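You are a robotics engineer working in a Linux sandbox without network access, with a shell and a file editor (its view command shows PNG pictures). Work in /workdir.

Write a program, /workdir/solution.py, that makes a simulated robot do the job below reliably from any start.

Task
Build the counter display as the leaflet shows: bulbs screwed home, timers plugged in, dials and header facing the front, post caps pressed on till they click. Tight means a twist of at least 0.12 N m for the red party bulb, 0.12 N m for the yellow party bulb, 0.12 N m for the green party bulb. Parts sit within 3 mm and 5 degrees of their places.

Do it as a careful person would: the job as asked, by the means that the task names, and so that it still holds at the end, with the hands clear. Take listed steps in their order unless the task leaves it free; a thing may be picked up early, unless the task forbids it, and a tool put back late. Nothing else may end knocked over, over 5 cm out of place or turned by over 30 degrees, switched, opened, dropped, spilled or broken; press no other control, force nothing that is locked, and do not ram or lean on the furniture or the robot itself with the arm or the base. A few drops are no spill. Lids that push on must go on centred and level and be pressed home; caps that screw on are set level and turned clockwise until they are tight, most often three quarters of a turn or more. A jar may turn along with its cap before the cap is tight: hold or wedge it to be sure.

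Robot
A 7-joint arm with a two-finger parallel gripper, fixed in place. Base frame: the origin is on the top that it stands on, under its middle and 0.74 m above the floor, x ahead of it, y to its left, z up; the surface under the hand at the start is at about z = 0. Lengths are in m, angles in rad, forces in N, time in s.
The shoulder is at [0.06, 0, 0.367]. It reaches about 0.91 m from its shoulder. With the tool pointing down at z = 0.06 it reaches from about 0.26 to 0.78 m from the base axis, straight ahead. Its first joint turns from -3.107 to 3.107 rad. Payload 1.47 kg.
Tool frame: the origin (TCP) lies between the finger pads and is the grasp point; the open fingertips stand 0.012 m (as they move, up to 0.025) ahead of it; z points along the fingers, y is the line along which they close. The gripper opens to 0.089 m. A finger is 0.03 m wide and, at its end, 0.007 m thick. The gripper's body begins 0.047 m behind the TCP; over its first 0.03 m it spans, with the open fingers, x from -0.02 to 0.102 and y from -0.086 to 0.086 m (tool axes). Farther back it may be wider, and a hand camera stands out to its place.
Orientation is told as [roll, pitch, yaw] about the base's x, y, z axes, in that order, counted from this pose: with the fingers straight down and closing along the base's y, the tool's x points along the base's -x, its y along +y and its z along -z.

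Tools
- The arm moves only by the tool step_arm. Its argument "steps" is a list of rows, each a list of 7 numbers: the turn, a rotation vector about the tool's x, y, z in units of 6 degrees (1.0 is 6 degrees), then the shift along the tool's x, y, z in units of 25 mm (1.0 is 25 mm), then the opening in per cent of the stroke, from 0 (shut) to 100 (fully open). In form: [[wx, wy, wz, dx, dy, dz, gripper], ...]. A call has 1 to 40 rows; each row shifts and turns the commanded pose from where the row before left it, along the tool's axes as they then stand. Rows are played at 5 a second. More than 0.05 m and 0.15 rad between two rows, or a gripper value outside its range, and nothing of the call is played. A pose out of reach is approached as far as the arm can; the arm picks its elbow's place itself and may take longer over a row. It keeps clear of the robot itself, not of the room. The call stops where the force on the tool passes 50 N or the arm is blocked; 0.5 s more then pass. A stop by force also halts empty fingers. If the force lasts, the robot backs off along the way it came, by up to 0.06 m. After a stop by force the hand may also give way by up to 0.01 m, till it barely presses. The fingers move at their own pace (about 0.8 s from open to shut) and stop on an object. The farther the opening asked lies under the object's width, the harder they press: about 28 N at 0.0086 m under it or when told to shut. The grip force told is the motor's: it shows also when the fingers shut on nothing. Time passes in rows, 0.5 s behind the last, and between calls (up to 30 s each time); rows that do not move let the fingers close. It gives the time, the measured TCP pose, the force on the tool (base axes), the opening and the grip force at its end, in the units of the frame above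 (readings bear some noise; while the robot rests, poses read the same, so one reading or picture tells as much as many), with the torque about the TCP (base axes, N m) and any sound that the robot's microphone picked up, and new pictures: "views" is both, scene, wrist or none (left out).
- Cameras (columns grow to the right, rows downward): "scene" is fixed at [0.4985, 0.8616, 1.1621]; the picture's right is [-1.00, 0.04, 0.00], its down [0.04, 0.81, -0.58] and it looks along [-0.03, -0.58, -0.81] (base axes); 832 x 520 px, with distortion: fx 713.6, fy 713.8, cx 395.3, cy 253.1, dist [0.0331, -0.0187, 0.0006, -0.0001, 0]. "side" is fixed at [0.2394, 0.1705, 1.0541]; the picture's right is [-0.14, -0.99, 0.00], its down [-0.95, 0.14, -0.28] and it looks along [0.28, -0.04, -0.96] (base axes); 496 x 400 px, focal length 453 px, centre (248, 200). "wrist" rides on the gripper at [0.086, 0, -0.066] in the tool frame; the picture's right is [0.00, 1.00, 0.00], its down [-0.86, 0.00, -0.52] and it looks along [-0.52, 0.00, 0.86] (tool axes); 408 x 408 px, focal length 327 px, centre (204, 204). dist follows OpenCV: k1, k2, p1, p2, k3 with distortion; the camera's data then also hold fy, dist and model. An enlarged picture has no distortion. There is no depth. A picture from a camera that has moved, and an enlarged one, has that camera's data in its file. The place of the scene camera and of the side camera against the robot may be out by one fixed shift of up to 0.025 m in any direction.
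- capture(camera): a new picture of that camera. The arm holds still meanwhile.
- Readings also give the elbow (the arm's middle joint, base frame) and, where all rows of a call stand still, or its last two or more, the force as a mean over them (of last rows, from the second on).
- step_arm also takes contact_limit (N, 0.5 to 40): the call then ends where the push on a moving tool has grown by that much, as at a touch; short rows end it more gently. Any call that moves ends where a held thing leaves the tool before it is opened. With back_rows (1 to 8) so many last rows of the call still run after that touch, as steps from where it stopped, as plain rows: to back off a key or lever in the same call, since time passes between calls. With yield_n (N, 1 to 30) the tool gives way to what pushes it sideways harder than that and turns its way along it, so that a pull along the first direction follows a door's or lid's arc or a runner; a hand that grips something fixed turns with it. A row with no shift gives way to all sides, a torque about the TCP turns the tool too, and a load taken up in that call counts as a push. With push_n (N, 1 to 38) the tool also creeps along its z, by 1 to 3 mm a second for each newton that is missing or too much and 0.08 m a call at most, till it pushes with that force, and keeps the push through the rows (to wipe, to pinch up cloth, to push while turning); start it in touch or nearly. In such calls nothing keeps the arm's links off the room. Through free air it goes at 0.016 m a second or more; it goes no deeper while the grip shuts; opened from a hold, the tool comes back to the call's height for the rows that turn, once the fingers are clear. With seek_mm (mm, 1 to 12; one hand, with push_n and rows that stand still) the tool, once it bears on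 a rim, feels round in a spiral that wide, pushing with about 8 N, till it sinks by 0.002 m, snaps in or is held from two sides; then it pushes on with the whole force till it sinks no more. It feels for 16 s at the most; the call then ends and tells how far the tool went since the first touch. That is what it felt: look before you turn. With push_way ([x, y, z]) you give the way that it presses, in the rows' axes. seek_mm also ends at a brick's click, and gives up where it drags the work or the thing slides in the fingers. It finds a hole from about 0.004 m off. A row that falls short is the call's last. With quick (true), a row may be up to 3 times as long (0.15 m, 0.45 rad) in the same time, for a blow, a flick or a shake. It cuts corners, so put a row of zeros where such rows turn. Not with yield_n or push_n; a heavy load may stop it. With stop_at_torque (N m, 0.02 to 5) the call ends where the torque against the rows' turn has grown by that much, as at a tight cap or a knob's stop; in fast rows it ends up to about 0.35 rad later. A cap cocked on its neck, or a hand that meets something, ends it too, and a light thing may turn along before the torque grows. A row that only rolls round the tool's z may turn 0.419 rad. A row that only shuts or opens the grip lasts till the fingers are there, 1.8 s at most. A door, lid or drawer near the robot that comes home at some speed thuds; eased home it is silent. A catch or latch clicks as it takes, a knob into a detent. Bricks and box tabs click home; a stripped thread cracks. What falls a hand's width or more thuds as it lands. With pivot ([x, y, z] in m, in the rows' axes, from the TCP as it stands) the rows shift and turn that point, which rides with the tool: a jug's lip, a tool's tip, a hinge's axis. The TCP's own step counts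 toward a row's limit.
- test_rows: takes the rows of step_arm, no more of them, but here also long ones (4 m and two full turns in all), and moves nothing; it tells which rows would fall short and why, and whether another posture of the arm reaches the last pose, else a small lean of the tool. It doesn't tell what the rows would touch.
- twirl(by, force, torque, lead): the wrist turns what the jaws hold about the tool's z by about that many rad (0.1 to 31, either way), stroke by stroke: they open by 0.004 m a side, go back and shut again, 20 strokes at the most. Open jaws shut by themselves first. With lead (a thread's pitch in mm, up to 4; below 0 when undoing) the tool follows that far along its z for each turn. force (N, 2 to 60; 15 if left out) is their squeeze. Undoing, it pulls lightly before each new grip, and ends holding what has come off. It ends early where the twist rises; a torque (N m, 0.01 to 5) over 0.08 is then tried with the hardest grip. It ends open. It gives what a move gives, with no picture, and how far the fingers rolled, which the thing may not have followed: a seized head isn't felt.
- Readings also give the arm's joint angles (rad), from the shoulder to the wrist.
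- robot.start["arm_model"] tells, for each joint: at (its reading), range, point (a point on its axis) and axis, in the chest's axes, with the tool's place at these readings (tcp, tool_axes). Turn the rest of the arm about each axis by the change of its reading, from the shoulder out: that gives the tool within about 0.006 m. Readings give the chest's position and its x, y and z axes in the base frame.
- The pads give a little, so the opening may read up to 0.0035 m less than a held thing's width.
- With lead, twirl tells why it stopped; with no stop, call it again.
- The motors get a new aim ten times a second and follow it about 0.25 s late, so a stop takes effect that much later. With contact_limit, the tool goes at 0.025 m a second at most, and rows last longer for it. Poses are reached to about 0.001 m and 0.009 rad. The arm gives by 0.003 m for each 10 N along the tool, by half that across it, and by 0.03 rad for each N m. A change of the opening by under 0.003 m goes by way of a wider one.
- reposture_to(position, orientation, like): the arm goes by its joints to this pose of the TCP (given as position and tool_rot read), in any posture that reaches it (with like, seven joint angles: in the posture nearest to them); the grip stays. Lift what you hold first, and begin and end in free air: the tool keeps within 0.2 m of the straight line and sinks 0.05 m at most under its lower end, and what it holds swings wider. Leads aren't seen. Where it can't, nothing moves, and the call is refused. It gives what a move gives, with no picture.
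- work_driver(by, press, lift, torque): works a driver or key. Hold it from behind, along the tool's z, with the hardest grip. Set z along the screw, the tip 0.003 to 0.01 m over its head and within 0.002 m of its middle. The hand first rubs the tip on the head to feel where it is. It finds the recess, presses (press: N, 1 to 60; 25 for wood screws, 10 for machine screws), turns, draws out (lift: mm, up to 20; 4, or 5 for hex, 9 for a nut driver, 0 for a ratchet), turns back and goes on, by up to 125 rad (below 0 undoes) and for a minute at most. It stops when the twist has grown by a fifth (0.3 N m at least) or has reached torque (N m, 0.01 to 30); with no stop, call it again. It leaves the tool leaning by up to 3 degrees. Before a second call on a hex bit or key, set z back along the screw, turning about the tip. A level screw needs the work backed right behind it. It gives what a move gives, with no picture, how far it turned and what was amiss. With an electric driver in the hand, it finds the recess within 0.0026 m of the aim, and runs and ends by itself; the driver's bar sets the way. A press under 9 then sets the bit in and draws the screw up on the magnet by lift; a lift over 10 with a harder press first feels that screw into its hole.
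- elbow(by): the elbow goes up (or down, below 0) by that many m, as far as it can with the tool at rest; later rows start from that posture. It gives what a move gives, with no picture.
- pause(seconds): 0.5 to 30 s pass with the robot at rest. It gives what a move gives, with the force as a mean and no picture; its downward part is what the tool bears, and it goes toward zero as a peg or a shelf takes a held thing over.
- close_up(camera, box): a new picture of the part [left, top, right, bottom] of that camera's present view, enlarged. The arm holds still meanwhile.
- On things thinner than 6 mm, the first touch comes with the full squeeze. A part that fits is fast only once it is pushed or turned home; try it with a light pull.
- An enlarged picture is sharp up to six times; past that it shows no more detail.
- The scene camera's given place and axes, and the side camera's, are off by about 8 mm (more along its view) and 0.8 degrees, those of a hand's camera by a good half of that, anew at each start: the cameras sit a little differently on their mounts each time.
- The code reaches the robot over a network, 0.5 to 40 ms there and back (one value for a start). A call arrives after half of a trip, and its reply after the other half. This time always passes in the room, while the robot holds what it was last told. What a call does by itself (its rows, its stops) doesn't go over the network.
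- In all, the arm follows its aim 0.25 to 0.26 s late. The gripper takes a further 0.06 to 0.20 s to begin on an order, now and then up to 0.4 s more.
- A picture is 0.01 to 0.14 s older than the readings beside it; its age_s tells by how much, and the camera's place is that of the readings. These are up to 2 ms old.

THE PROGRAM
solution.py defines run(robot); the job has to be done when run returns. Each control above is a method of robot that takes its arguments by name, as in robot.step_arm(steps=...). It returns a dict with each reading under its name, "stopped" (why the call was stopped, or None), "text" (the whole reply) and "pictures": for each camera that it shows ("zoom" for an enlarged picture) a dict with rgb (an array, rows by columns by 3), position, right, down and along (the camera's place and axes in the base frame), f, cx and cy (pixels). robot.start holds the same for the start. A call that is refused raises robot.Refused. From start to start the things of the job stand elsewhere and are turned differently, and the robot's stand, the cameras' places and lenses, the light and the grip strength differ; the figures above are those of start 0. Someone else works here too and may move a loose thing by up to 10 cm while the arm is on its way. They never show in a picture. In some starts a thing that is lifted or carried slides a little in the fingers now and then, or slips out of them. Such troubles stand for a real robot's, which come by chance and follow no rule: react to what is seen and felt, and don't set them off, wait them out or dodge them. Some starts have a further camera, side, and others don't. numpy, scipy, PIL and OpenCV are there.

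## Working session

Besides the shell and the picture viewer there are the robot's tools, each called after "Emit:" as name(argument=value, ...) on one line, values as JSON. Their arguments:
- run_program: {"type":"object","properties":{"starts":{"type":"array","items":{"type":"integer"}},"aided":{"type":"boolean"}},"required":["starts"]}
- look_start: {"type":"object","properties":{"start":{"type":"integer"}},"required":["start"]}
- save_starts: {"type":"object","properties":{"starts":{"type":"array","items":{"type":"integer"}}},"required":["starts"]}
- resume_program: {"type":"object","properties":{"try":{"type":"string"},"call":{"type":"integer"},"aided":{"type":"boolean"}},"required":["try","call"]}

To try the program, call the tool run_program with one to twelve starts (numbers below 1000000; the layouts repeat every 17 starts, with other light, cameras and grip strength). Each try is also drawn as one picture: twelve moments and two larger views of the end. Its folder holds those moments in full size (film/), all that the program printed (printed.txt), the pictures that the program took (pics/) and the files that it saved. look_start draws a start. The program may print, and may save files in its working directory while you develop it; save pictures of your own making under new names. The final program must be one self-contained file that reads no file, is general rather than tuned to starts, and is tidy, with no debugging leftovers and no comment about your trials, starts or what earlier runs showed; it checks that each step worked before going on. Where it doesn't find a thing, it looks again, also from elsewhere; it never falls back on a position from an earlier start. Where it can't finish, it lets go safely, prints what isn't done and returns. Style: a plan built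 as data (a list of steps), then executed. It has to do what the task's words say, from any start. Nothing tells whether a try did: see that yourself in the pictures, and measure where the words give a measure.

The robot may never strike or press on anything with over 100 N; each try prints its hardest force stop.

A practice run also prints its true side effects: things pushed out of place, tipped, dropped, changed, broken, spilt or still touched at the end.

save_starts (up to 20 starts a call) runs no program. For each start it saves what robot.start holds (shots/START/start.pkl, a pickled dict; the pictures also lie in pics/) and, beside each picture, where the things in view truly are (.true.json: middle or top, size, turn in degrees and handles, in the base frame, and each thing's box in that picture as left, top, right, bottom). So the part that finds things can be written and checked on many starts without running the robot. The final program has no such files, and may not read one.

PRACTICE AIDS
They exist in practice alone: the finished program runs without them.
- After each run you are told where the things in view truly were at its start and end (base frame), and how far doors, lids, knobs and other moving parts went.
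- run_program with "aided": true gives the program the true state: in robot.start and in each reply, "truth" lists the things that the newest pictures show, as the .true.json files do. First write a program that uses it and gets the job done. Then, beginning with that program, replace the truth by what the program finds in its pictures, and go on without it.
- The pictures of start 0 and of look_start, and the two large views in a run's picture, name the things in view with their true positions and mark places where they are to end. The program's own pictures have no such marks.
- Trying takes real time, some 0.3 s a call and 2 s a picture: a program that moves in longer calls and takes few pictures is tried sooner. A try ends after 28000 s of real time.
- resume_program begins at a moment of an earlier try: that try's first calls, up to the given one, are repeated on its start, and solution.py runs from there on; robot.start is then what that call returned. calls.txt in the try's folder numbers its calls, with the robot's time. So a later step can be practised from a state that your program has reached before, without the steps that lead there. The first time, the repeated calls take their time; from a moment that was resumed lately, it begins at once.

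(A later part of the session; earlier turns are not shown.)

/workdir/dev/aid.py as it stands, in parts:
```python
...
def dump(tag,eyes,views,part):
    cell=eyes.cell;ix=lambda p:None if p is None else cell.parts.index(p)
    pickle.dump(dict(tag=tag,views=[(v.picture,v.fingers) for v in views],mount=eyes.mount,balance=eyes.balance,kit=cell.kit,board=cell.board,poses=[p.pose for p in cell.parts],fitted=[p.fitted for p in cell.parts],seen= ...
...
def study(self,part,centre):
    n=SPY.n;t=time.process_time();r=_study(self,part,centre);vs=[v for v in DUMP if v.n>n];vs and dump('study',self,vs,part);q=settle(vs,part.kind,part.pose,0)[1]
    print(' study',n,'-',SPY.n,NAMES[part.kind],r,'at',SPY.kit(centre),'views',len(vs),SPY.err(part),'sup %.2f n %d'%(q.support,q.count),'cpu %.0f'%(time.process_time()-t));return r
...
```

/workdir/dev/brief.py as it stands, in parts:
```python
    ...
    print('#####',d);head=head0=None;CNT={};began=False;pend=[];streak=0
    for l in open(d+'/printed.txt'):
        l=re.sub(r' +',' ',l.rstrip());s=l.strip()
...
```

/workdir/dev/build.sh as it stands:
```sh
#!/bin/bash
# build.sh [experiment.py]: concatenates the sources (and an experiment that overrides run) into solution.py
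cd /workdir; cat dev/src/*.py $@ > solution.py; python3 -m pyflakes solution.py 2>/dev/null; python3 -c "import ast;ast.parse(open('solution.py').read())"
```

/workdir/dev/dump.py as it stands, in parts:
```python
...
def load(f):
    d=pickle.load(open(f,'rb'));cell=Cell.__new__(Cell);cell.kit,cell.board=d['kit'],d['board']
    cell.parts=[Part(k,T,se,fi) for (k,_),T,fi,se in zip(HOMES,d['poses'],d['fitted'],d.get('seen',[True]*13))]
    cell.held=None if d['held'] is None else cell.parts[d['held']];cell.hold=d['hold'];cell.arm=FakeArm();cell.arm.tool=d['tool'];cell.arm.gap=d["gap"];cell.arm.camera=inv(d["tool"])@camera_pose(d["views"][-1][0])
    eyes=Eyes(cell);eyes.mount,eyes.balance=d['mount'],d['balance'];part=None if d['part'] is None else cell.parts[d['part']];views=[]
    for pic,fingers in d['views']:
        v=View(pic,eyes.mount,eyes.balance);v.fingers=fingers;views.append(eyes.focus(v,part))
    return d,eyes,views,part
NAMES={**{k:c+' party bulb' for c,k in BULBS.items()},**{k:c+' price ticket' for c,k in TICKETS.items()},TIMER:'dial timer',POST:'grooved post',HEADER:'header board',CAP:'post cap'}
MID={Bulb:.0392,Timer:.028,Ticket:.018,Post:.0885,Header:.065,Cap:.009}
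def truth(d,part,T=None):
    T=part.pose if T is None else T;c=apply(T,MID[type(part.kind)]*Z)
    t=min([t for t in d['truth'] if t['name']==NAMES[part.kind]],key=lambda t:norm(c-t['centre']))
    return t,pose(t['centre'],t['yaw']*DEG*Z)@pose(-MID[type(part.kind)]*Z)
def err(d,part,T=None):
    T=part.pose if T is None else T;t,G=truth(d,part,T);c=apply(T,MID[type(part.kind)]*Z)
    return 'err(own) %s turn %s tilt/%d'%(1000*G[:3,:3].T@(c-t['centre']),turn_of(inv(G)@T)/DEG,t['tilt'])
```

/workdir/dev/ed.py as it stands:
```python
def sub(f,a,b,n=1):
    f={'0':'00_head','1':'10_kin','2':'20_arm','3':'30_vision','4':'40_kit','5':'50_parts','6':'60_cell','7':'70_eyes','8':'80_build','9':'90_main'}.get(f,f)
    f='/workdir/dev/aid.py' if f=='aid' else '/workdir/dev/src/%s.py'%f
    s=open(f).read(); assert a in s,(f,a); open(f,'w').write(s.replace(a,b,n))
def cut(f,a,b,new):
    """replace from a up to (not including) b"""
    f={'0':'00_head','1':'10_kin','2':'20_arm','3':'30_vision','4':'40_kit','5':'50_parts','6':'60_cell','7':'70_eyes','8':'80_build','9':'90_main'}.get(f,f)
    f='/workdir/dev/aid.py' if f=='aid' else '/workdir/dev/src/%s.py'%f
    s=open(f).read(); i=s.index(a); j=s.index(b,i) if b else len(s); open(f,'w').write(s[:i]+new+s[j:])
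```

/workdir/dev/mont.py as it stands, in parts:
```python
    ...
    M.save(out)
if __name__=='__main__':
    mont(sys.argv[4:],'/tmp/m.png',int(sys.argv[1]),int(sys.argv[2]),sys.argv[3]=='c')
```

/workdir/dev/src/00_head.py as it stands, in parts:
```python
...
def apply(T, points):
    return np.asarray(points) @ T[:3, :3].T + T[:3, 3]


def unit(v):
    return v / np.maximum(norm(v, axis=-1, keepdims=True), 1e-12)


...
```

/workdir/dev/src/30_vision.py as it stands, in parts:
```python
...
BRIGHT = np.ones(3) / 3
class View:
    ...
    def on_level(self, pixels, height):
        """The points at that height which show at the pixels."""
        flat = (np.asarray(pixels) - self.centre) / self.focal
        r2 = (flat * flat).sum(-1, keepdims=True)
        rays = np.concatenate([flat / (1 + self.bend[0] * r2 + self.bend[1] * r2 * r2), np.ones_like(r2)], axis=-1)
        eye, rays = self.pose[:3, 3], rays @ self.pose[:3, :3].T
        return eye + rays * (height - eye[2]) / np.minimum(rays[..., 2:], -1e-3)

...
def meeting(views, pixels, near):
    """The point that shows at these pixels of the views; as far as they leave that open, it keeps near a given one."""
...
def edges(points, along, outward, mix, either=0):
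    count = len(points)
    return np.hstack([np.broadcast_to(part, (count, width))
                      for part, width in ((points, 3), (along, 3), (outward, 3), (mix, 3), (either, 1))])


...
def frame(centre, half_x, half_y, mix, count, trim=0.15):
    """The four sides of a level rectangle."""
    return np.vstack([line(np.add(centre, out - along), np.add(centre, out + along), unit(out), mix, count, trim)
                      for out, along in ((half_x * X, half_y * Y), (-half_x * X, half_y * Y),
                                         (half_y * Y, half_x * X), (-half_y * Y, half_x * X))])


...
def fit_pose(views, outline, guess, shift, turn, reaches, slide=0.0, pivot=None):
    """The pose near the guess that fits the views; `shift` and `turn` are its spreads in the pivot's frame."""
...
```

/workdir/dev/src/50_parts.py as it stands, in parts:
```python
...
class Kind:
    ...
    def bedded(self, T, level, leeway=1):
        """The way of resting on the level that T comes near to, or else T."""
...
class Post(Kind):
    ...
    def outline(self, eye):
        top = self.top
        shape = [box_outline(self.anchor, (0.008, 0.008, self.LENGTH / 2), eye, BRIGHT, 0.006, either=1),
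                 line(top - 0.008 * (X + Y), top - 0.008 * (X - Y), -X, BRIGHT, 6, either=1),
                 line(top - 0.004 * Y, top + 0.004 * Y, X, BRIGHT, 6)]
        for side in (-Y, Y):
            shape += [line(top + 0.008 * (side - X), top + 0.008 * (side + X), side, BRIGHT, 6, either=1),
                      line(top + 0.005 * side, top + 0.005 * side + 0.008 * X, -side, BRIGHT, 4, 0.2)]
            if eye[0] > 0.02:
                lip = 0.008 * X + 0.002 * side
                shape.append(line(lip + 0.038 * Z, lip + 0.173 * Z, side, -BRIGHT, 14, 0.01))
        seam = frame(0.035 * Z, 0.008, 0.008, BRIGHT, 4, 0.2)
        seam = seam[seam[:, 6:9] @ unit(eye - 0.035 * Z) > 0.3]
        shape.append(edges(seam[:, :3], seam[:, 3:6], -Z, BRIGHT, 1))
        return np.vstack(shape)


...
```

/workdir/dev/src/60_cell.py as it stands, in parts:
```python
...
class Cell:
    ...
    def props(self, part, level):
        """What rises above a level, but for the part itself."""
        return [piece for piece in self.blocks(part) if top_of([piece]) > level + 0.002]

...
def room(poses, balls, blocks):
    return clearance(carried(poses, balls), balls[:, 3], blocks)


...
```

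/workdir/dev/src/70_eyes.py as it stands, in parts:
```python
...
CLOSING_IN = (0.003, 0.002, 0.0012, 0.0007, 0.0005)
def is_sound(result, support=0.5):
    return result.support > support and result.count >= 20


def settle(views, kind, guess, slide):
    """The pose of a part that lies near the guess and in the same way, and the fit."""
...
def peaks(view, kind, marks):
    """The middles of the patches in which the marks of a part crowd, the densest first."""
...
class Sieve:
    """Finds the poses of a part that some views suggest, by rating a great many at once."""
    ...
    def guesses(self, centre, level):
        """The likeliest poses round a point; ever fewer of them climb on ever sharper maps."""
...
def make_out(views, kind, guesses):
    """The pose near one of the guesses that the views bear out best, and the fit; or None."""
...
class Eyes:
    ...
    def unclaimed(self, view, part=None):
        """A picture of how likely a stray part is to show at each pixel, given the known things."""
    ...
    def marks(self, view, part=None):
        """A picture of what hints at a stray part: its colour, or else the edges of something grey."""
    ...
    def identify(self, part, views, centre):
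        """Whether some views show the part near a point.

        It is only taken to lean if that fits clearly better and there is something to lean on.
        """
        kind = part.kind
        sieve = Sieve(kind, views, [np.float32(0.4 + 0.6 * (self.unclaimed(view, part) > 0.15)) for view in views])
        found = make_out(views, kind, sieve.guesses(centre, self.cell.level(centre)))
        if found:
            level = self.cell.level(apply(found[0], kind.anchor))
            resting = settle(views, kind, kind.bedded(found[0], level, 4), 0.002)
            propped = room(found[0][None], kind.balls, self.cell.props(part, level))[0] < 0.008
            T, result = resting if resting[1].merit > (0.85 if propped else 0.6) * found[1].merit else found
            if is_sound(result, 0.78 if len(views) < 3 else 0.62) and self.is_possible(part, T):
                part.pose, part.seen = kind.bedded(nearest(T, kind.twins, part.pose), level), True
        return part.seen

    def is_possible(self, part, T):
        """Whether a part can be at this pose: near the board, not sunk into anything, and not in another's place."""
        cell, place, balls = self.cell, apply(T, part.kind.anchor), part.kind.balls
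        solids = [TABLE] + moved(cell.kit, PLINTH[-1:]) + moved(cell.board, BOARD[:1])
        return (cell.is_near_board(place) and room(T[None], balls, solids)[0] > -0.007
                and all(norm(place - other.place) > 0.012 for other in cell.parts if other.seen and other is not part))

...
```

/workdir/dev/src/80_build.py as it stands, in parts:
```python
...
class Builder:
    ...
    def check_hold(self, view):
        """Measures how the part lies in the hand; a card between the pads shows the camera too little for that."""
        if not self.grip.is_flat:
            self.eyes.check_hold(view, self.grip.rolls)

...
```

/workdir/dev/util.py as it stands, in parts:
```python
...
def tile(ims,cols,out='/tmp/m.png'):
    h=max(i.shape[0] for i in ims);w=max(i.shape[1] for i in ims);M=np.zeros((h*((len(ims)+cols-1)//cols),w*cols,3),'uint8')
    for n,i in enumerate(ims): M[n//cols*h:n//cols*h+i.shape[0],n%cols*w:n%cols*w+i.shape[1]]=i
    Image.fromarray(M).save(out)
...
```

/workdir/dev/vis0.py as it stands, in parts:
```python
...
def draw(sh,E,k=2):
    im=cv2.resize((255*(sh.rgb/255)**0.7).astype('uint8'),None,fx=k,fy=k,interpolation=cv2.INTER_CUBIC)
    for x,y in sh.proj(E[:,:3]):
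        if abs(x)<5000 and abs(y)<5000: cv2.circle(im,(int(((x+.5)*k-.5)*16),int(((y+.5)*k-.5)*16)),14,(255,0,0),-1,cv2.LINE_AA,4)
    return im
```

```bash
cd /workdir/dev && export OMP_NUM_THREADS=1 && cat > t_study.py <<'EOF'
from dump import *
import re,os
from multiprocessing import Pool
def job(a):
    f,at=a
    try:
        d,eyes,views,part=load(f);kind=part.kind;centre=apply(d['board'],at);part.seen=False;vs,px=[],[]
        for v in views[:3]:
            p=next((p for p in peaks(v,kind,eyes.marks(v,part)) if norm(v.on_level(p,centre[2])-centre)<0.04+kind.anchor[2]),None)
            if p is not None: vs,px=vs+[v],px+[p];centre=meeting(vs,px,centre)
        if len(vs)<2: return None
        views=vs
        sieve = Sieve(kind, views, [np.float32(0.4 + 0.6 * (eyes.unclaimed(view, part) > 0.15)) for view in views])
        found = make_out(views, kind, sieve.guesses(centre, eyes.cell.level(centre)))
        near=min(norm(t['centre']-centre) for t in d['truth'] if t['name']==NAMES[kind])
        if not found: return (f,type(kind).__name__,len(views),near,9,0,0,0,False)
        level = eyes.cell.level(apply(found[0], kind.anchor))
        resting = settle(views, kind, kind.bedded(found[0], level, 4), 0.002)
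        propped = room(found[0][None], kind.balls, eyes.cell.props(part, level))[0] < 0.008
        T, result = resting if resting[1].merit > (0.85 if propped else 0.6) * found[1].merit else found
        fits=[fit_pose([v], kind.outline, T, 0.001, 1e-4, CLOSING_IN[2:])[1] for v in views]
        e=norm(truth(d,part,T)[0]['centre']-apply(T,MID[type(kind)]*Z))
        return (f,type(kind).__name__,len(views),near,e,result.support,sum(x.count for x in fits)/max(1,sum(x.tried for x in fits)),result.count,bool(eyes.is_possible(part,T)))
    except Exception as x: print(f,repr(x))
jobs=[]
for r in sorted(glob.glob('/workdir/runs/0[34]*')):
    if r[14:17]<'031': continue
    S=[(int(m[1]),int(m[2]),np.array(m[3].split(),float)/1000) for m in re.finditer(r'study (\d+) - (\d+) .*? at \[([^\]]*)\]',open(r+'/printed.txt').read())]
    for f in sorted(glob.glob(r+'/d*study*.pkl')):
        n=int(os.path.basename(f)[1:5]);jobs+=[(f,at) for a,b,at in S if a<n<=b][:1]
if __name__=='__main__':
    print(len(jobs));R=[r for r in Pool(2).map(job,jobs,4) if r];pickle.dump(R,open('/tmp/study.pkl','wb'))
    for r in sorted(R,key=lambda r:(r[4]<.005,r[5])):
        if (r[4]<.005 and r[5]<.8) or (r[4]>.005 and (r[6]>.55 or r[3]<.03)): print(r[0][14:],r[1],r[2],'near %d err %d joint %.2f apart %.2f n %d'%(1000*r[3],1000*r[4],*r[5:8]),r[8])
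    print(len(R),sum(r[4]<.005 for r in R))
EOF
time python3 t_study.py
```

```text
364
031_start64/d0442_study9.pkl Post 3 near 443 err 483 joint 0.58 apart 0.59 n 168 False
031_start64/d0417_study9.pkl Post 3 near 442 err 384 joint 0.60 apart 0.59 n 165 False
031_start64/d0404_study9.pkl Post 3 near 478 err 528 joint 0.61 apart 0.61 n 226 False
031_start64/d0396_study9.pkl Post 3 near 478 err 438 joint 0.78 apart 0.78 n 225 False
037_start108/d0360_study9.pkl Post 3 near 11 err 1 joint 0.48 apart 0.51 n 150 True
037_start108/d0385_study9.pkl Post 3 near 21 err 1 joint 0.58 apart 0.62 n 163 True
036_start103/d0085_study5.pkl Ticket 3 near 10 err 1 joint 0.60 apart 0.60 n 105 True
042_start144/d0028_study11.pkl Cap 3 near 1 err 2 joint 0.62 apart 0.89 n 85 True
036_start92/d0086_study5.pkl Ticket 3 near 10 err 2 joint 0.62 apart 0.61 n 147 True
037_start108/d0339_study9.pkl Post 3 near 18 err 1 joint 0.62 apart 0.64 n 175 True
037_start108/d0393_study9.pkl Post 3 near 17 err 2 joint 0.63 apart 0.60 n 213 True
037_start113/d0411_study10.pkl Header 3 near 64 err 0 joint 0.63 apart 0.66 n 178 True
037_start115/d0037_study12.pkl Cap 3 near 1 err 1 joint 0.63 apart 0.94 n 87 True
043_start171/d0024_study12.pkl Cap 3 near 0 err 0 joint 0.63 apart 0.95 n 87 True
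043_start170/d0383_study9.pkl Post 3 near 32 err 0 joint 0.65 apart 0.71 n 202 True
036_start103/d0037_study11.pkl Cap 3 near 2 err 1 joint 0.66 apart 0.79 n 91 True
043_start167/d0544_study11.pkl Cap 3 near 0 err 0 joint 0.66 apart 0.99 n 91 True
037_start107/d0353_study9.pkl Post 3 near 49 err 1 joint 0.67 apart 0.73 n 246 True
042_start139/d0025_study4.pkl Timer 3 near 27 err 0 joint 0.68 apart 0.74 n 164 True
043_start167/d0028_study11.pkl Cap 3 near 1 err 1 joint 0.70 apart 0.99 n 96 True
034_start88/d0023_study4.pkl Timer 3 near 23 err 0 joint 0.70 apart 0.78 n 159 True
031_start64/d0778_study12.pkl Cap 3 near 0 err 0 joint 0.71 apart 0.88 n 161 True
037_start105/d0023_study4.pkl Timer 3 near 28 err 1 joint 0.72 apart 0.72 n 170 True
043_start160/d0442_study12.pkl Cap 3 near 5 err 0 joint 0.72 apart 0.78 n 140 True
031_start64/d0624_study12.pkl Cap 2 near 1 err 0 joint 0.73 apart 0.91 n 112 True
034_start86/d0024_study12.pkl Cap 2 near 1 err 0 joint 0.74 apart 0.91 n 68 True
042_start139/d0015_study0.pkl Bulb 3 near 17 err 1 joint 0.75 apart 0.94 n 126 True
033_start71/d0023_study4.pkl Timer 3 near 22 err 0 joint 0.76 apart 0.75 n 178 True
043_start161/d0104_study1.pkl Bulb 3 near 20 err 0 joint 0.77 apart 0.79 n 228 True
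042_start150/d0401_study9.pkl Post 3 near 39 err 1 joint 0.77 apart 0.60 n 216 True
322 256
real	7m50.658s
user	14m48.389s
sys	0m32.788s
```

```bash
cd /workdir/dev && export OMP_NUM_THREADS=1 && cat > /tmp/e1.py <<'EOF'
from ed import *
sub('7','''"""Whether some views show the part near a point.
''','''"""Whether some views, each of which may be a little off, show the part near a point.
''')
sub('7',"""            if is_sound(result, 0.78 if len(views) < 3 else 0.62) and""","""            result.count = max(result.count, sum(fit_pose([view], kind.outline, T, 0.001, 1e-4, CLOSING_IN[2:])[1].count
                                                 for view in views))
            if is_sound(result, 0.8 if len(views) < 3 else 0.59) and""")
EOF
PYTHONPATH=.:$PYTHONPATH python3 /tmp/e1.py && bash build.sh; awk '/== stand up the right post/,/== slide in/' ../runs/043_start170/printed.txt | sed 's/  */ /g' | cut -c1-170; ls ../runs/043_start170/*9.pkl | xargs -n1 basename | tr '\n' ' '
```

```text
== stand up the right post call 367 t=586
 choose 369 lean 12 seat 12 roll 0 w 16 
 spot 373 grooved post True err [-0.3 -0.7 -0.6] yaw -1 tilt 0.1/0 sup 0.94 n 77
 ~heard 378 step_arm thud
 ~stopped 378 step_arm stopped in row 17: the held thing left the tool; the commanded pose is now the measured one
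 ~moved 378 step_arm t=603 grooved post [-325. 130. 186.] -> [-214. 208. 17.] yaw -136.0 79.0 tilt 90 tcp [-76. 137. 331.]
stand up the right post: the part has left the fingers
 spot 381 grooved post False err [ 43.7 60.5 -27.7] yaw -105 tilt 9.3/0 sup 0.24 n 21
 study 381 - 387 grooved post True at [-192. 183. 35.] views 3 err [-0.2 -0.9 0. ] yaw 0 tilt 90.0/90 sup 0.65 n 202 cpu 7
 find 381 grooved post True err [-0.2 -0.9 0. ] yaw 0 tilt 90.0/90 cpu 7.4
 choose 389 lean 0 seat 90 roll 0 w 16 stopover [-203. 97. 17.] tilt 89
 spot 392 grooved post True err [ 0.5 -1.2 -0.1] yaw 0 tilt 90.0/90 sup 0.89 n 41
 ~slide 397 step_arm grooved post [-0.2 0.3 3.9] tilt 94
 hold 399 foot shift [-2.5 0.2 -0.2] turn [ 0. -4. -0.1] err [-2.6 -3. -2.5] yaw 0 tilt 94.2/94 sup 0.95 n 37
 touch 402 foot [-204.3 99.1 14.8] goal [-202.7 98.9 7. ] F [0.8 0.4 0.6] M [-0.7 2.1 1. ] 
 choose 406 lean 30 seat 60 roll 0 w 16 
 spot 411 grooved post True err [ 1.9 0.9 -0.1] yaw 0 tilt 90.0/90 sup 0.74 n 52
 choose 413 lean 30 seat 60 roll 0 w 16 
 spot 415 grooved post True err [ 1.3 0.7 -0. ] yaw 0 tilt 90.0/90 sup 0.73 n 48
stand up the right post: there is no free way
stand up the right post: there is no free way
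stand up the right post: there is no free way
 hold 422 foot shift [-0.1 -0.4 -1.4] turn [ 0. 0.7 -0. ] err [-0.1 -1. 3.3] yaw 0 tilt 0.6/0 sup 0.40 n 40
 plinth [ 0. -0.] sup 0.00 n 0
 sunk 429 32.4 of 35.0
 confirm 438 False views 3 35.63 err [-0. -0.2 -0.5] yaw -2 tilt 0.2/0 true off [ 0.5 -0.2 0.5] sup 0.70 n 192
stand up the right post: it does not sit in its place
 choose 440 lean 0 seat 0 roll 0 w 16 
 spot 444 grooved post True err [-1.5 -0.2 -0.6] yaw 0 tilt 1.0/0 sup 0.87 n 71
 hold 451 foot shift [16.7 -3.4 -4.7] turn [ 0.6 3. -0.1] err [13.7 2.1 3.9] yaw 0 tilt 3.1/1 sup 0.55 n 57
 hold 454 foot shift [ 1.9 -0.2 -0.1] turn [ 0.1 0.6 -0.1] err [15.5 1.6 3. ] yaw 0 tilt 0.8/4 sup 0.56 n 66
 sunk 461 31.5 of 35.0
 confirm 470 False views 3 35.62 err [14.6 3.8 0.6] yaw -178 tilt 0.4/5 true off [-15. -4.4 0.5] sup 0.40 n 111
 spot 475 grooved post True err [ 3.8 -2.7 -0.5] yaw -175 tilt 3.3/5 sup 0.67 n 56
stand up the right post: it does not sit in its place
 choose 477 lean 3 seat 0 roll 0 w 16 
 spot 481 grooved post False err [ 3.8 -2.7 -0.5] yaw -175 tilt 3.3/5 sup 0.60 n 65
 spot 481 grooved post False err [ 3.8 -2.7 -0.5] yaw -175 tilt 3.3/5 sup 0.60 n 65
 study 481 - 484 grooved post False at [ 9. 55. 35.] views 1 err [ 3.8 -2.7 -0.5] yaw -175 tilt 3.3/5 sup 0.88 n 21 cpu 1
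 study 484 - 488 grooved post True at [184. 44. 35.] views 2 err [ 0.3 -0.2 -0.5] yaw 0 tilt 0.0/5 sup 0.45 n 91 cpu 3
 find 481 grooved post True err [ 0.3 -0.2 -0.5] yaw 0 tilt 0.0/5 cpu 3.8
 choose 490 lean 0 seat 0 roll 0 w 16 
 spot 493 grooved post True err [ 6.3 0.1 -0.5] yaw 0 tilt 1.1/5 sup 0.88 n 105
 choose 495 lean 1 seat 0 roll 0 w 16 
 spot 497 grooved post True err [ 1. 0.2 -0.6] yaw 1 tilt 0.4/5 sup 0.74 n 86
 choose 499 lean 0 seat 0 roll 0 w 16 
 spot 501 grooved post True err [ 5.1 -0.2 -0.5] yaw 0 tilt 1.9/5 sup 0.82 n 98
 choose 503 lean 2 seat 0 roll 0 w 16 
 spot 505 grooved post True err [ 3.4 0.3 -0.5] yaw 1 tilt 2.9/5 sup 0.88 n 106
 hold 510 foot shift [ 6.8 -0.7 -0. ] turn [ 0.3 2.3 -0. ] err [ 0. -0.3 0.6] yaw 1 tilt 2.4/3 sup 0.67 n 101
 sunk 515 35.0 of 35.0
 confirm 520 True views 1 0.06 err [ 0.6 -0.9 -0.7] yaw 0 tilt 0.1/0 true off [-0.7 1. 0.5] sup 0.75 n 63
== slide in the header call 520 t=791
d0013_spot9.pkl d0373_spot9.pkl d0381_spot9.pkl d0383_study9.pkl d0392_spot9.pkl d0399_hold9.pkl d0411_spot9.pkl d0415_spot9.pkl d0422_hold9.pkl d0434_confirm9.pkl d0444_spot9.pkl d0451_hold9.pkl d0454_hold9.pkl d0466_confirm9.pkl d0475_spot9.pkl d0481_spot9.pkl d0484_study9.pkl d0486_study9.pkl d0493_spot9.pkl d0497_spot9.pkl d0501_spot9.pkl d0505_spot9.pkl d0510_hold9.pkl d0520_confirm9.pkl 
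```

```bash
cd /workdir/dev && export OMP_NUM_THREADS=1 && cat > /tmp/v.py <<'EOF'
from dump import *
ims=[]
for f in ('d0451_hold9','d0510_hold9'):
    d,eyes,views,part=load('/workdir/runs/043_start170/%s.pkl'%f)
    for v in views: ims.append(draw(v,[(part.kind.outline,d['tool']@d['hold'])],800/v.size[0]))
    print(err(d,part,d['tool']@d['hold']))
tile(ims,2)
EOF
PYTHONPATH=.:$PYTHONPATH python3 /tmp/v.py; cat t_reg.py
```

```text
err(own) [-1.63  0.3  -0.61] turn [-0.06  0.01  0.03] tilt/1
err(own) [-3.29 -0.06  0.7 ] turn [ 0.37 -0.02  1.03] tilt/3
"""t_reg.py TAG KINDS [RUNGLOB]: replays dumps, prints statistics and the worst cases"""
from dump import *
import os,re
from multiprocessing import Pool
tag,kinds=sys.argv[1],sys.argv[2].split(',');runs=sys.argv[3] if len(sys.argv)>3 else '02[0-9]'
IDX={'bulb':(0,1,2),'timer':(3,4),'ticket':(5,6,7),'post':(8,9),'header':(10,),'cap':(11,12)}
import solution as S
LAST={}
_fit=S.fit
def fit_(*a,**k):
    LAST['fit']=r=_fit(*a,**k);return r
S.fit=fit_
def one(f):
    d,eyes,views,part=load(f);kind=part.kind;t,G=truth(d,part);mid=MID[type(kind)]*Z;extra=''
    if tag=='spot':
        off=norm(apply(part.pose,mid)-t['centre']);ok=eyes.track(part,views[0])
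        if not ok and (off>.007 or abs(tilt_of(part.pose)/DEG-t['tilt'])>8): return None
        r=settle(views[:1],kind,part.pose,0 if ok else .008)[1]
    elif tag=='hold':
        eyes.view=lambda box=None:views[-1];rolls=(0,)
        if isinstance(kind,Bulb): rolls=kind.SLIGHT
        eyes.check_hold(views[0],rolls);part.pose=d['tool']@eyes.cell.hold;ok=True;r=LAST['fit']
    else:
        plan=make_plan();goal=min([s.goal(d['kit']) for s in plan if s.kind is kind],key=lambda g:norm(apply(g,mid)-t['centre']))
        if norm(apply(goal,mid)-t['centre'])>.0025: return None
        part.pose=goal
        for n in range(1,len(views)+1):
            ok=eyes.shows_home(part,goal,views[:n])
            if ok: break
        r=LAST['fit'];extra='views %d mis %.2f'%(n,misplacement(kind,part.pose,kind.nearest(goal,part.pose)))
    e=1000*(apply(part.pose,mid)-t['centre'])
    return ok,e,tilt_of(part.pose)/DEG-t['tilt'],r.support,r.count,f.split('/')[-2][:3]+':'+f.split('start')[-1].replace('/d',':')[:-4],extra,t['tilt']
for k in kinds:
    fs=[f for i in IDX[k] for f in sorted(glob.glob('/workdir/runs/%s_start*/d*_%s%d.pkl'%(runs,tag,i)))]
    with Pool(2) as p: R=[r for r in p.map(one,fs) if r]
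    E=np.array([r[1] for r in R if r[0]]);T=np.array([r[2] for r in R if r[0]]);S_=np.array([r[3] for r in R])
    print('##',k,len(R),'fails',sum(not r[0] for r in R),'mean',E.mean(0),'xy50/90',np.percentile(norm(E[:,:2],axis=1),(50,90)),'z50/90',np.percentile(abs(E[:,2]),(50,90)),'tilt50/90',np.percentile(abs(T),(50,90)),'sup5/25/50',np.percentile(S_,(5,25,50)))
    for r in sorted(R,key=lambda r:-(100*(not r[0])+norm(r[1])+abs(r[2])/2))[:int(os.environ.get('N',5))]: print('  ',r[5],r[0],r[1].round(1),'dtilt %.1f/%d sup %.2f n %d'%(r[2],r[7],r[3],r[4]),r[6])
```

View /tmp/m.png

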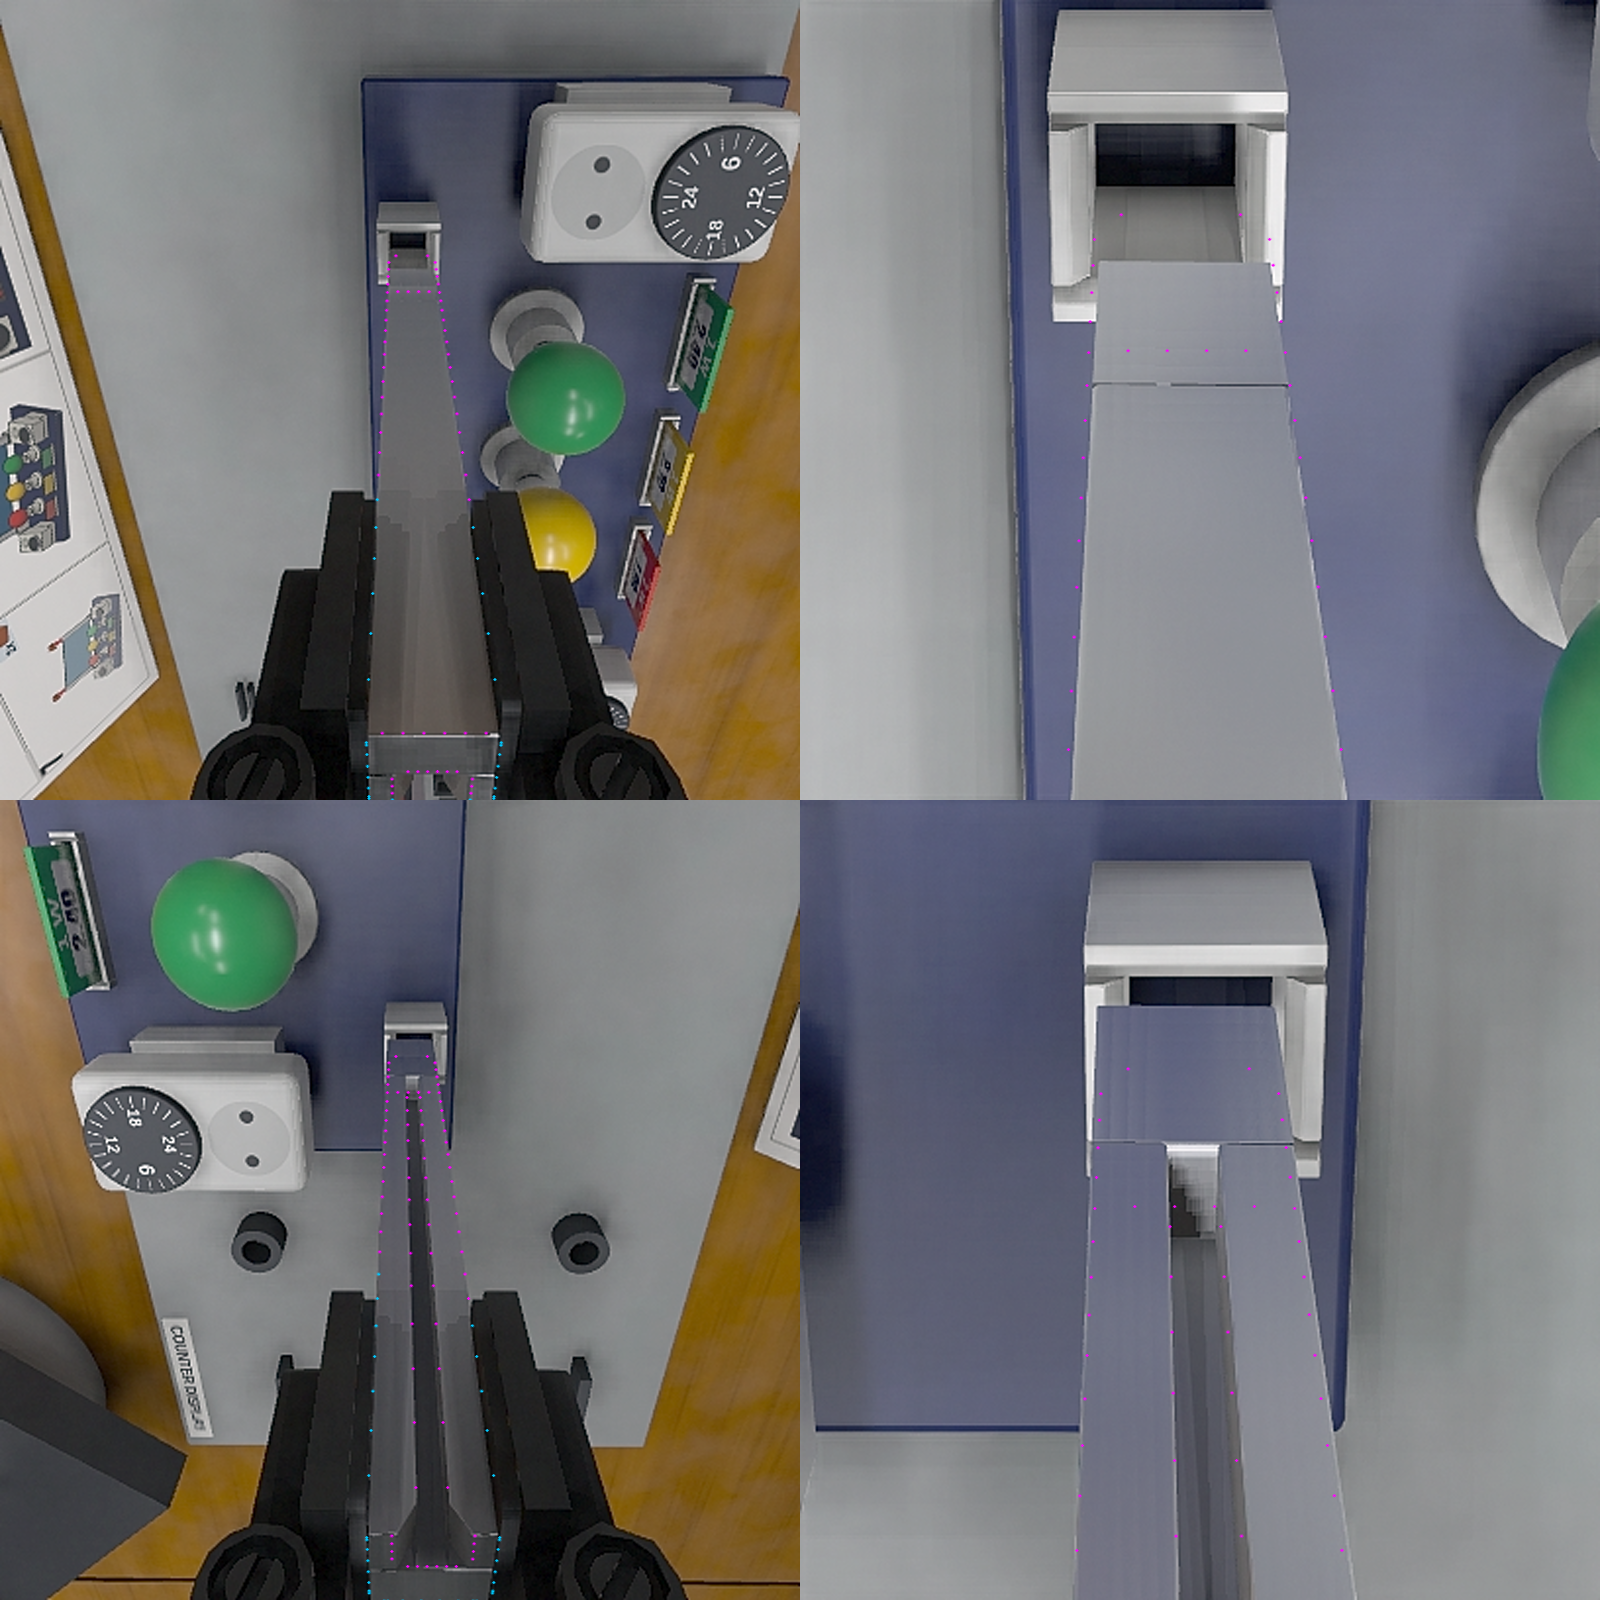

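```bash
cd /workdir/dev && export OMP_NUM_THREADS=1 && time N=8 python3 t_reg.py hold post '0[234]*'; cat > /tmp/e1.py <<'EOF'
from ed import *
sub('5',"""        seam = frame(0.035 * Z, 0.008, 0.008, BRIGHT, 4, 0.2)
        seam = seam[seam[:, 6:9] @ unit(eye - 0.035 * Z) > 0.3]
        shape.append(edges(seam[:, :3], seam[:, 3:6], -Z, BRIGHT, 1))
""","""        seams = np.vstack([frame(z * Z, 0.008, 0.008, BRIGHT, 7, 0.12) for z in (0, 0.035)])
        seams = seams[seams[:, 6:9] @ unit(eye - 0.035 * Z) > 0.2]
        shape.append(edges(seams[:, :3], seams[:, 3:6], -Z, BRIGHT, 1))
""")
EOF
PYTHONPATH=.:$PYTHONPATH python3 /tmp/e1.py && bash build.sh;  N=8 python3 t_reg.py hold post '0[234]*'
```

```text
## post 163 fails 0 mean [-0.21 -0.04 -2.17] xy50/90 [0.78 1.31] z50/90 [0.66 3.02] tilt50/90 [0.42 1.18] sup5/25/50 [0.47 0.56 0.62]
   042:143:0557_hold8 True [ -1.7 -12.7 -32.3] dtilt -21.3/87 sup 0.57 n 56 
   042:150:0387_hold9 True [  0.8   0.7 -43.7] dtilt -1.1/3 sup 0.59 n 79 
   042:150:0369_hold9 True [  0.2  -0.6 -42.7] dtilt -0.1/1 sup 0.61 n 85 
   042:150:0366_hold9 True [ -0.   -0.5 -41.8] dtilt 0.9/0 sup 0.64 n 75 
   042:150:0377_hold9 True [  0.4  -0.5 -40.9] dtilt -0.3/1 sup 0.40 n 56 
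   042:150:0358_hold9 True [  0.4  -0.5 -32.2] dtilt 0.2/0 sup 0.53 n 70 
   042:150:0355_hold9 True [  0.4   0.8 -30.8] dtilt 0.0/2 sup 0.52 n 55 
   043:170:0454_hold9 True [ -9.6 -12.1   3. ] dtilt -3.1/4 sup 0.56 n 66 
## post 163 fails 0 mean [-0.05 -0.12 -2.07] xy50/90 [0.78 1.33] z50/90 [0.96 3.64] tilt50/90 [0.56 1.38] sup5/25/50 [0.5  0.57 0.62]
   042:150:0387_hold9 True [  0.9   0.8 -46.6] dtilt -1.1/3 sup 0.48 n 77 
   042:150:0377_hold9 True [  0.4  -0.5 -40.9] dtilt -0.3/1 sup 0.46 n 74 
   042:150:0369_hold9 True [  0.2  -0.8 -40.7] dtilt -0.3/1 sup 0.61 n 99 
   042:142:0358_hold8 True [ -0.5  -0.5 -35. ] dtilt 0.6/0 sup 0.77 n 93 
   042:150:0366_hold9 True [  0.   -0.7 -32.6] dtilt 0.6/0 sup 0.74 n 102 
   042:150:0358_hold9 True [  0.4  -0.5 -32.2] dtilt 0.2/0 sup 0.53 n 80 
   042:143:0557_hold8 True [ -0.2  -6.3 -15.8] dtilt -20.5/87 sup 0.45 n 56 
   037:117:0326_hold8 True [ -1.    0.1 -23.6] dtilt 0.8/1 sup 0.62 n 81 
real	0m32.699s
user	1m2.910s
sys	0m0.454s
```

```bash
cd /workdir/dev && export OMP_NUM_THREADS=1 && awk '/== stand up the right post/,/== slide in/' ../runs/042_start150/printed.txt | sed 's/  */ /g' | cut -c1-170; cat > /tmp/v.py <<'EOF'
from dump import *
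ims=[]
for f in ('042_start150/d0355_hold9','042_start142/d0358_hold8','037_start117/d0326_hold8'):
    d,eyes,views,part=load('/workdir/runs/%s.pkl'%f)
    eyes.view=lambda box=None:views[-1];eyes.check_hold(views[0],(0,))
    for v in views: ims.append(draw(v,[(part.kind.outline,d['tool']@eyes.cell.hold)],640/v.size[0]))
    print(err(d,part,d['tool']@d['hold']),err(d,part,d['tool']@eyes.cell.hold))
tile(ims[::2]+ims[1::2],3)
EOF
PYTHONPATH=.:$PYTHONPATH python3 /tmp/v.py
```

```text
== stand up the right post call 342 t=564
 choose 344 lean 0 seat 0 roll 0 w 16 
 spot 348 grooved post True err [-2.3 1.4 -0.6] yaw 1 tilt 1.8/0 sup 0.72 n 66
 hold 355 foot shift [-6.3 -0.7 32. ] turn [ 0.3 -2.1 0. ] err [ -0.8 0.7 -32. ] yaw -1 tilt 2.3/2 sup 0.50 n 53
 hold 358 foot shift [ 0. -0.1 -0.4] turn [ 0. 0.1 -0. ] err [ 0.5 0.1 -32.2] yaw -1 tilt 0.2/0 sup 0.53 n 70
 sunk 363 46.3 of 35.0
 hold 366 foot shift [-1.2 0.2 9.9] turn [-0.1 -0.5 -0. ] err [ 0.6 -0.1 -41.9] yaw -1 tilt 0.9/0 sup 0.64 n 76
 ~moved 368 step_arm t=601 grooved post [120. 66. 216.] -> [120. 66. 226.] yaw 91.0 91.0 tilt 1 tcp [118. 66. 301.]
 hold 369 foot shift [ 0.4 -0.1 0.5] turn [0. 0.2 0. ] err [ 1.4 0.2 -42.6] yaw -1 tilt 0.5/1 sup 0.56 n 79
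 ~moved 371 step_arm t=603 grooved post [120. 66. 226.] -> [120. 66. 207.] yaw 91.0 91.0 tilt 1 tcp [118. 66. 283.]
 ~moved 372 step_arm t=607 grooved post [120. 66. 207.] -> [120. 66. 183.] yaw 91.0 91.0 tilt 1 tcp [119. 66. 259.]
 ~moved 373 step_arm t=608 grooved post [120. 66. 183.] -> [120. 65. 171.] yaw 91.0 91.0 tilt 1 tcp [119. 65. 246.]
 ~moved 374 step_arm t=610 grooved post [120. 65. 171.] -> [119. 66. 155.] yaw 91.0 91.0 tilt 1 tcp [118. 66. 230.]
 sunk 374 46.4 of 35.0
 ~moved 375 step_arm t=613 grooved post [119. 66. 155.] -> [119. 66. 232.] yaw 91.0 91.0 tilt 1 tcp [118. 66. 307.]
 ~moved 376 step_arm t=613 grooved post [119. 66. 232.] -> [120. 66. 226.] yaw 91.0 90.0 tilt 1 tcp [119. 66. 302.]
 hold 377 foot shift [-1. 0.1 -1.4] turn [-0. -0.6 -0. ] err [ 0.5 0.4 -40.9] yaw 0 tilt 0.7/1 sup 0.40 n 56
 plinth [-2.5 -0. ] sup 0.76 n 42
 ~moved 379 step_arm t=615 grooved post [120. 66. 226.] -> [116. 67. 206.] yaw 90.0 91.0 tilt 1 tcp [115. 66. 282.]
 ~moved 380 step_arm t=619 grooved post [116. 67. 206.] -> [117. 66. 182.] yaw 91.0 91.0 tilt 1 tcp [115. 66. 258.]
 ~moved 381 step_arm t=620 grooved post [117. 66. 182.] -> [117. 66. 169.] yaw 91.0 91.0 tilt 1 tcp [115. 66. 245.]
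 ~moved 382 step_arm t=623 grooved post [117. 66. 169.] -> [117. 66. 153.] yaw 91.0 91.0 tilt 1 tcp [115. 66. 228.]
 sunk 382 46.9 of 35.0
 ~moved 383 step_arm t=625 grooved post [117. 66. 153.] -> [116. 65. 230.] yaw 91.0 91.0 tilt 1 tcp [114. 65. 305.]
 ~moved 384 step_arm t=626 grooved post [116. 65. 230.] -> [116. 65. 279.] yaw 91.0 91.0 tilt 1 tcp [114. 65. 355.]
 ~moved 385 step_arm t=635 grooved post [116. 65. 279.] -> [-325. 132. 227.] yaw 91.0 -89.0 tilt 3 tcp [-321. 132. 303.]
 ~moved 386 step_arm t=636 grooved post [-325. 132. 227.] -> [-325. 131. 179.] yaw -89.0 -89.0 tilt 3 tcp [-321. 131. 254.]
 hold 387 foot shift [-2.4 -0.3 2.1] turn [ 0.1 -0.2 0. ] err [ -0.8 1.1 -43.6] yaw 0 tilt 1.9/3 sup 0.60 n 80
 ~moved 389 step_arm t=638 grooved post [-325. 130. 179.] -> [-326. 128. 156.] yaw -89.0 -89.0 tilt 3 tcp [-321. 128. 232.]
 ~moved 390 step_arm t=641 grooved post [-326. 128. 156.] -> [-327. 131. 130.] yaw -89.0 -89.0 tilt 3 tcp [-323. 131. 205.]
 ~moved 391 step_arm t=642 grooved post [-327. 131. 130.] -> [-243. 129. 31.] yaw -89.0 90.0 tilt 99 tcp [-323. 131. 205.]
stand up the right post: it does not find its seat
 choose 394 lean 2 seat 0 roll 0 w 16 
 spot 398 grooved post False err [-84.5 3.1 66.5] yaw -179 tilt 1.7/99 sup 0.21 n 18
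 spot 398 grooved post False err [-84.5 3.1 66.5] yaw -179 tilt 1.7/99 sup 0.21 n 18
 study 398 - 405 grooved post True at [-230. 127. 35.] views 3 err [-0.4 0.4 0.9] yaw 89 tilt 99.4/99 sup 0.59 n 199 cpu 8
 find 398 grooved post True err [-0.4 0.4 0.9] yaw 89 tilt 99.4/99 cpu 8.2
 choose 407 lean 11 seat 90 roll 0 w 16 stopover [-63. 204. 17.] tilt 89
 spot 411 grooved post True err [2.6 1. 0.8] yaw 89 tilt 99.4/99 sup 0.94 n 51
 hold 417 foot shift [-2.3 -0.1 1.2] turn [ 0. -1.4 0.1] err [ 0.2 0. -2.7] yaw -4 tilt 91.4/90 sup 0.88 n 51
 touch 420 foot [-60.1 205.1 16. ] goal [-60.4 205.8 7. ] F [ 0.4 -0.3 -0.7] M [ 0. 1. -4.] 
 choose 424 lean 30 seat 60 roll 0 w 16 
 spot 428 grooved post True err [-1.2 -0.4 -0. ] yaw 118 tilt 90.0/90 sup 0.67 n 47
 hold 434 foot shift [ 1.9 -0.1 -1.3] turn [ 0.1 1.3 -0.2] err [0.3 0.6 1.4] yaw -90 tilt 1.2/0 sup 0.68 n 46
 plinth [0. 0.] sup 0.00 n 0
 sunk 439 34.2 of 35.0
 confirm 449 False views 3 18.37 err [-0.4 0.8 -1.2] yaw 2 tilt 0.3/0 true off [ 1.1 -1. 0.5] sup 0.68 n 120
stand up the right post: it does not sit in its place
 choose 451 lean 0 seat 0 roll 0 w 16 
 spot 455 grooved post True err [-1.4 1. -0.5] yaw 2 tilt 1.0/0 sup 0.71 n 58
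 hold 462 foot shift [-3.3 0.2 -0.2] turn [ 0.1 -1. -0. ] err [-0.3 0.1 -0.4] yaw 0 tilt 1.2/1 sup 0.62 n 68
 sunk 467 35.0 of 35.0
 confirm 472 True views 1 0.41 err [-2. 0.9 0.2] yaw 2 tilt 0.1/0 true off [ 2.1 -1. 0.5] sup 0.82 n 41
== slide in the header call 472 t=775
err(own) [-2.3  -0.46  0.07] turn [ 0.11 -0.18 -0.63] tilt/2 err(own) [-10.38  -1.67   5.25] turn [-0.36  0.05 -0.6 ] tilt/2
err(own) [0.32 0.25 1.35] turn [-0.24  0.42  0.24] tilt/0 err(own) [  0.7   -0.06 -34.97] turn [-0.43 -0.47  0.24] tilt/0
err(own) [-0.44  1.44  0.14] turn [ 0.01  0.07 -0.11] tilt/1 err(own) [ -0.1   -0.98 -23.62] turn [ 1.78 -0.09 -0.11] tilt/1
```

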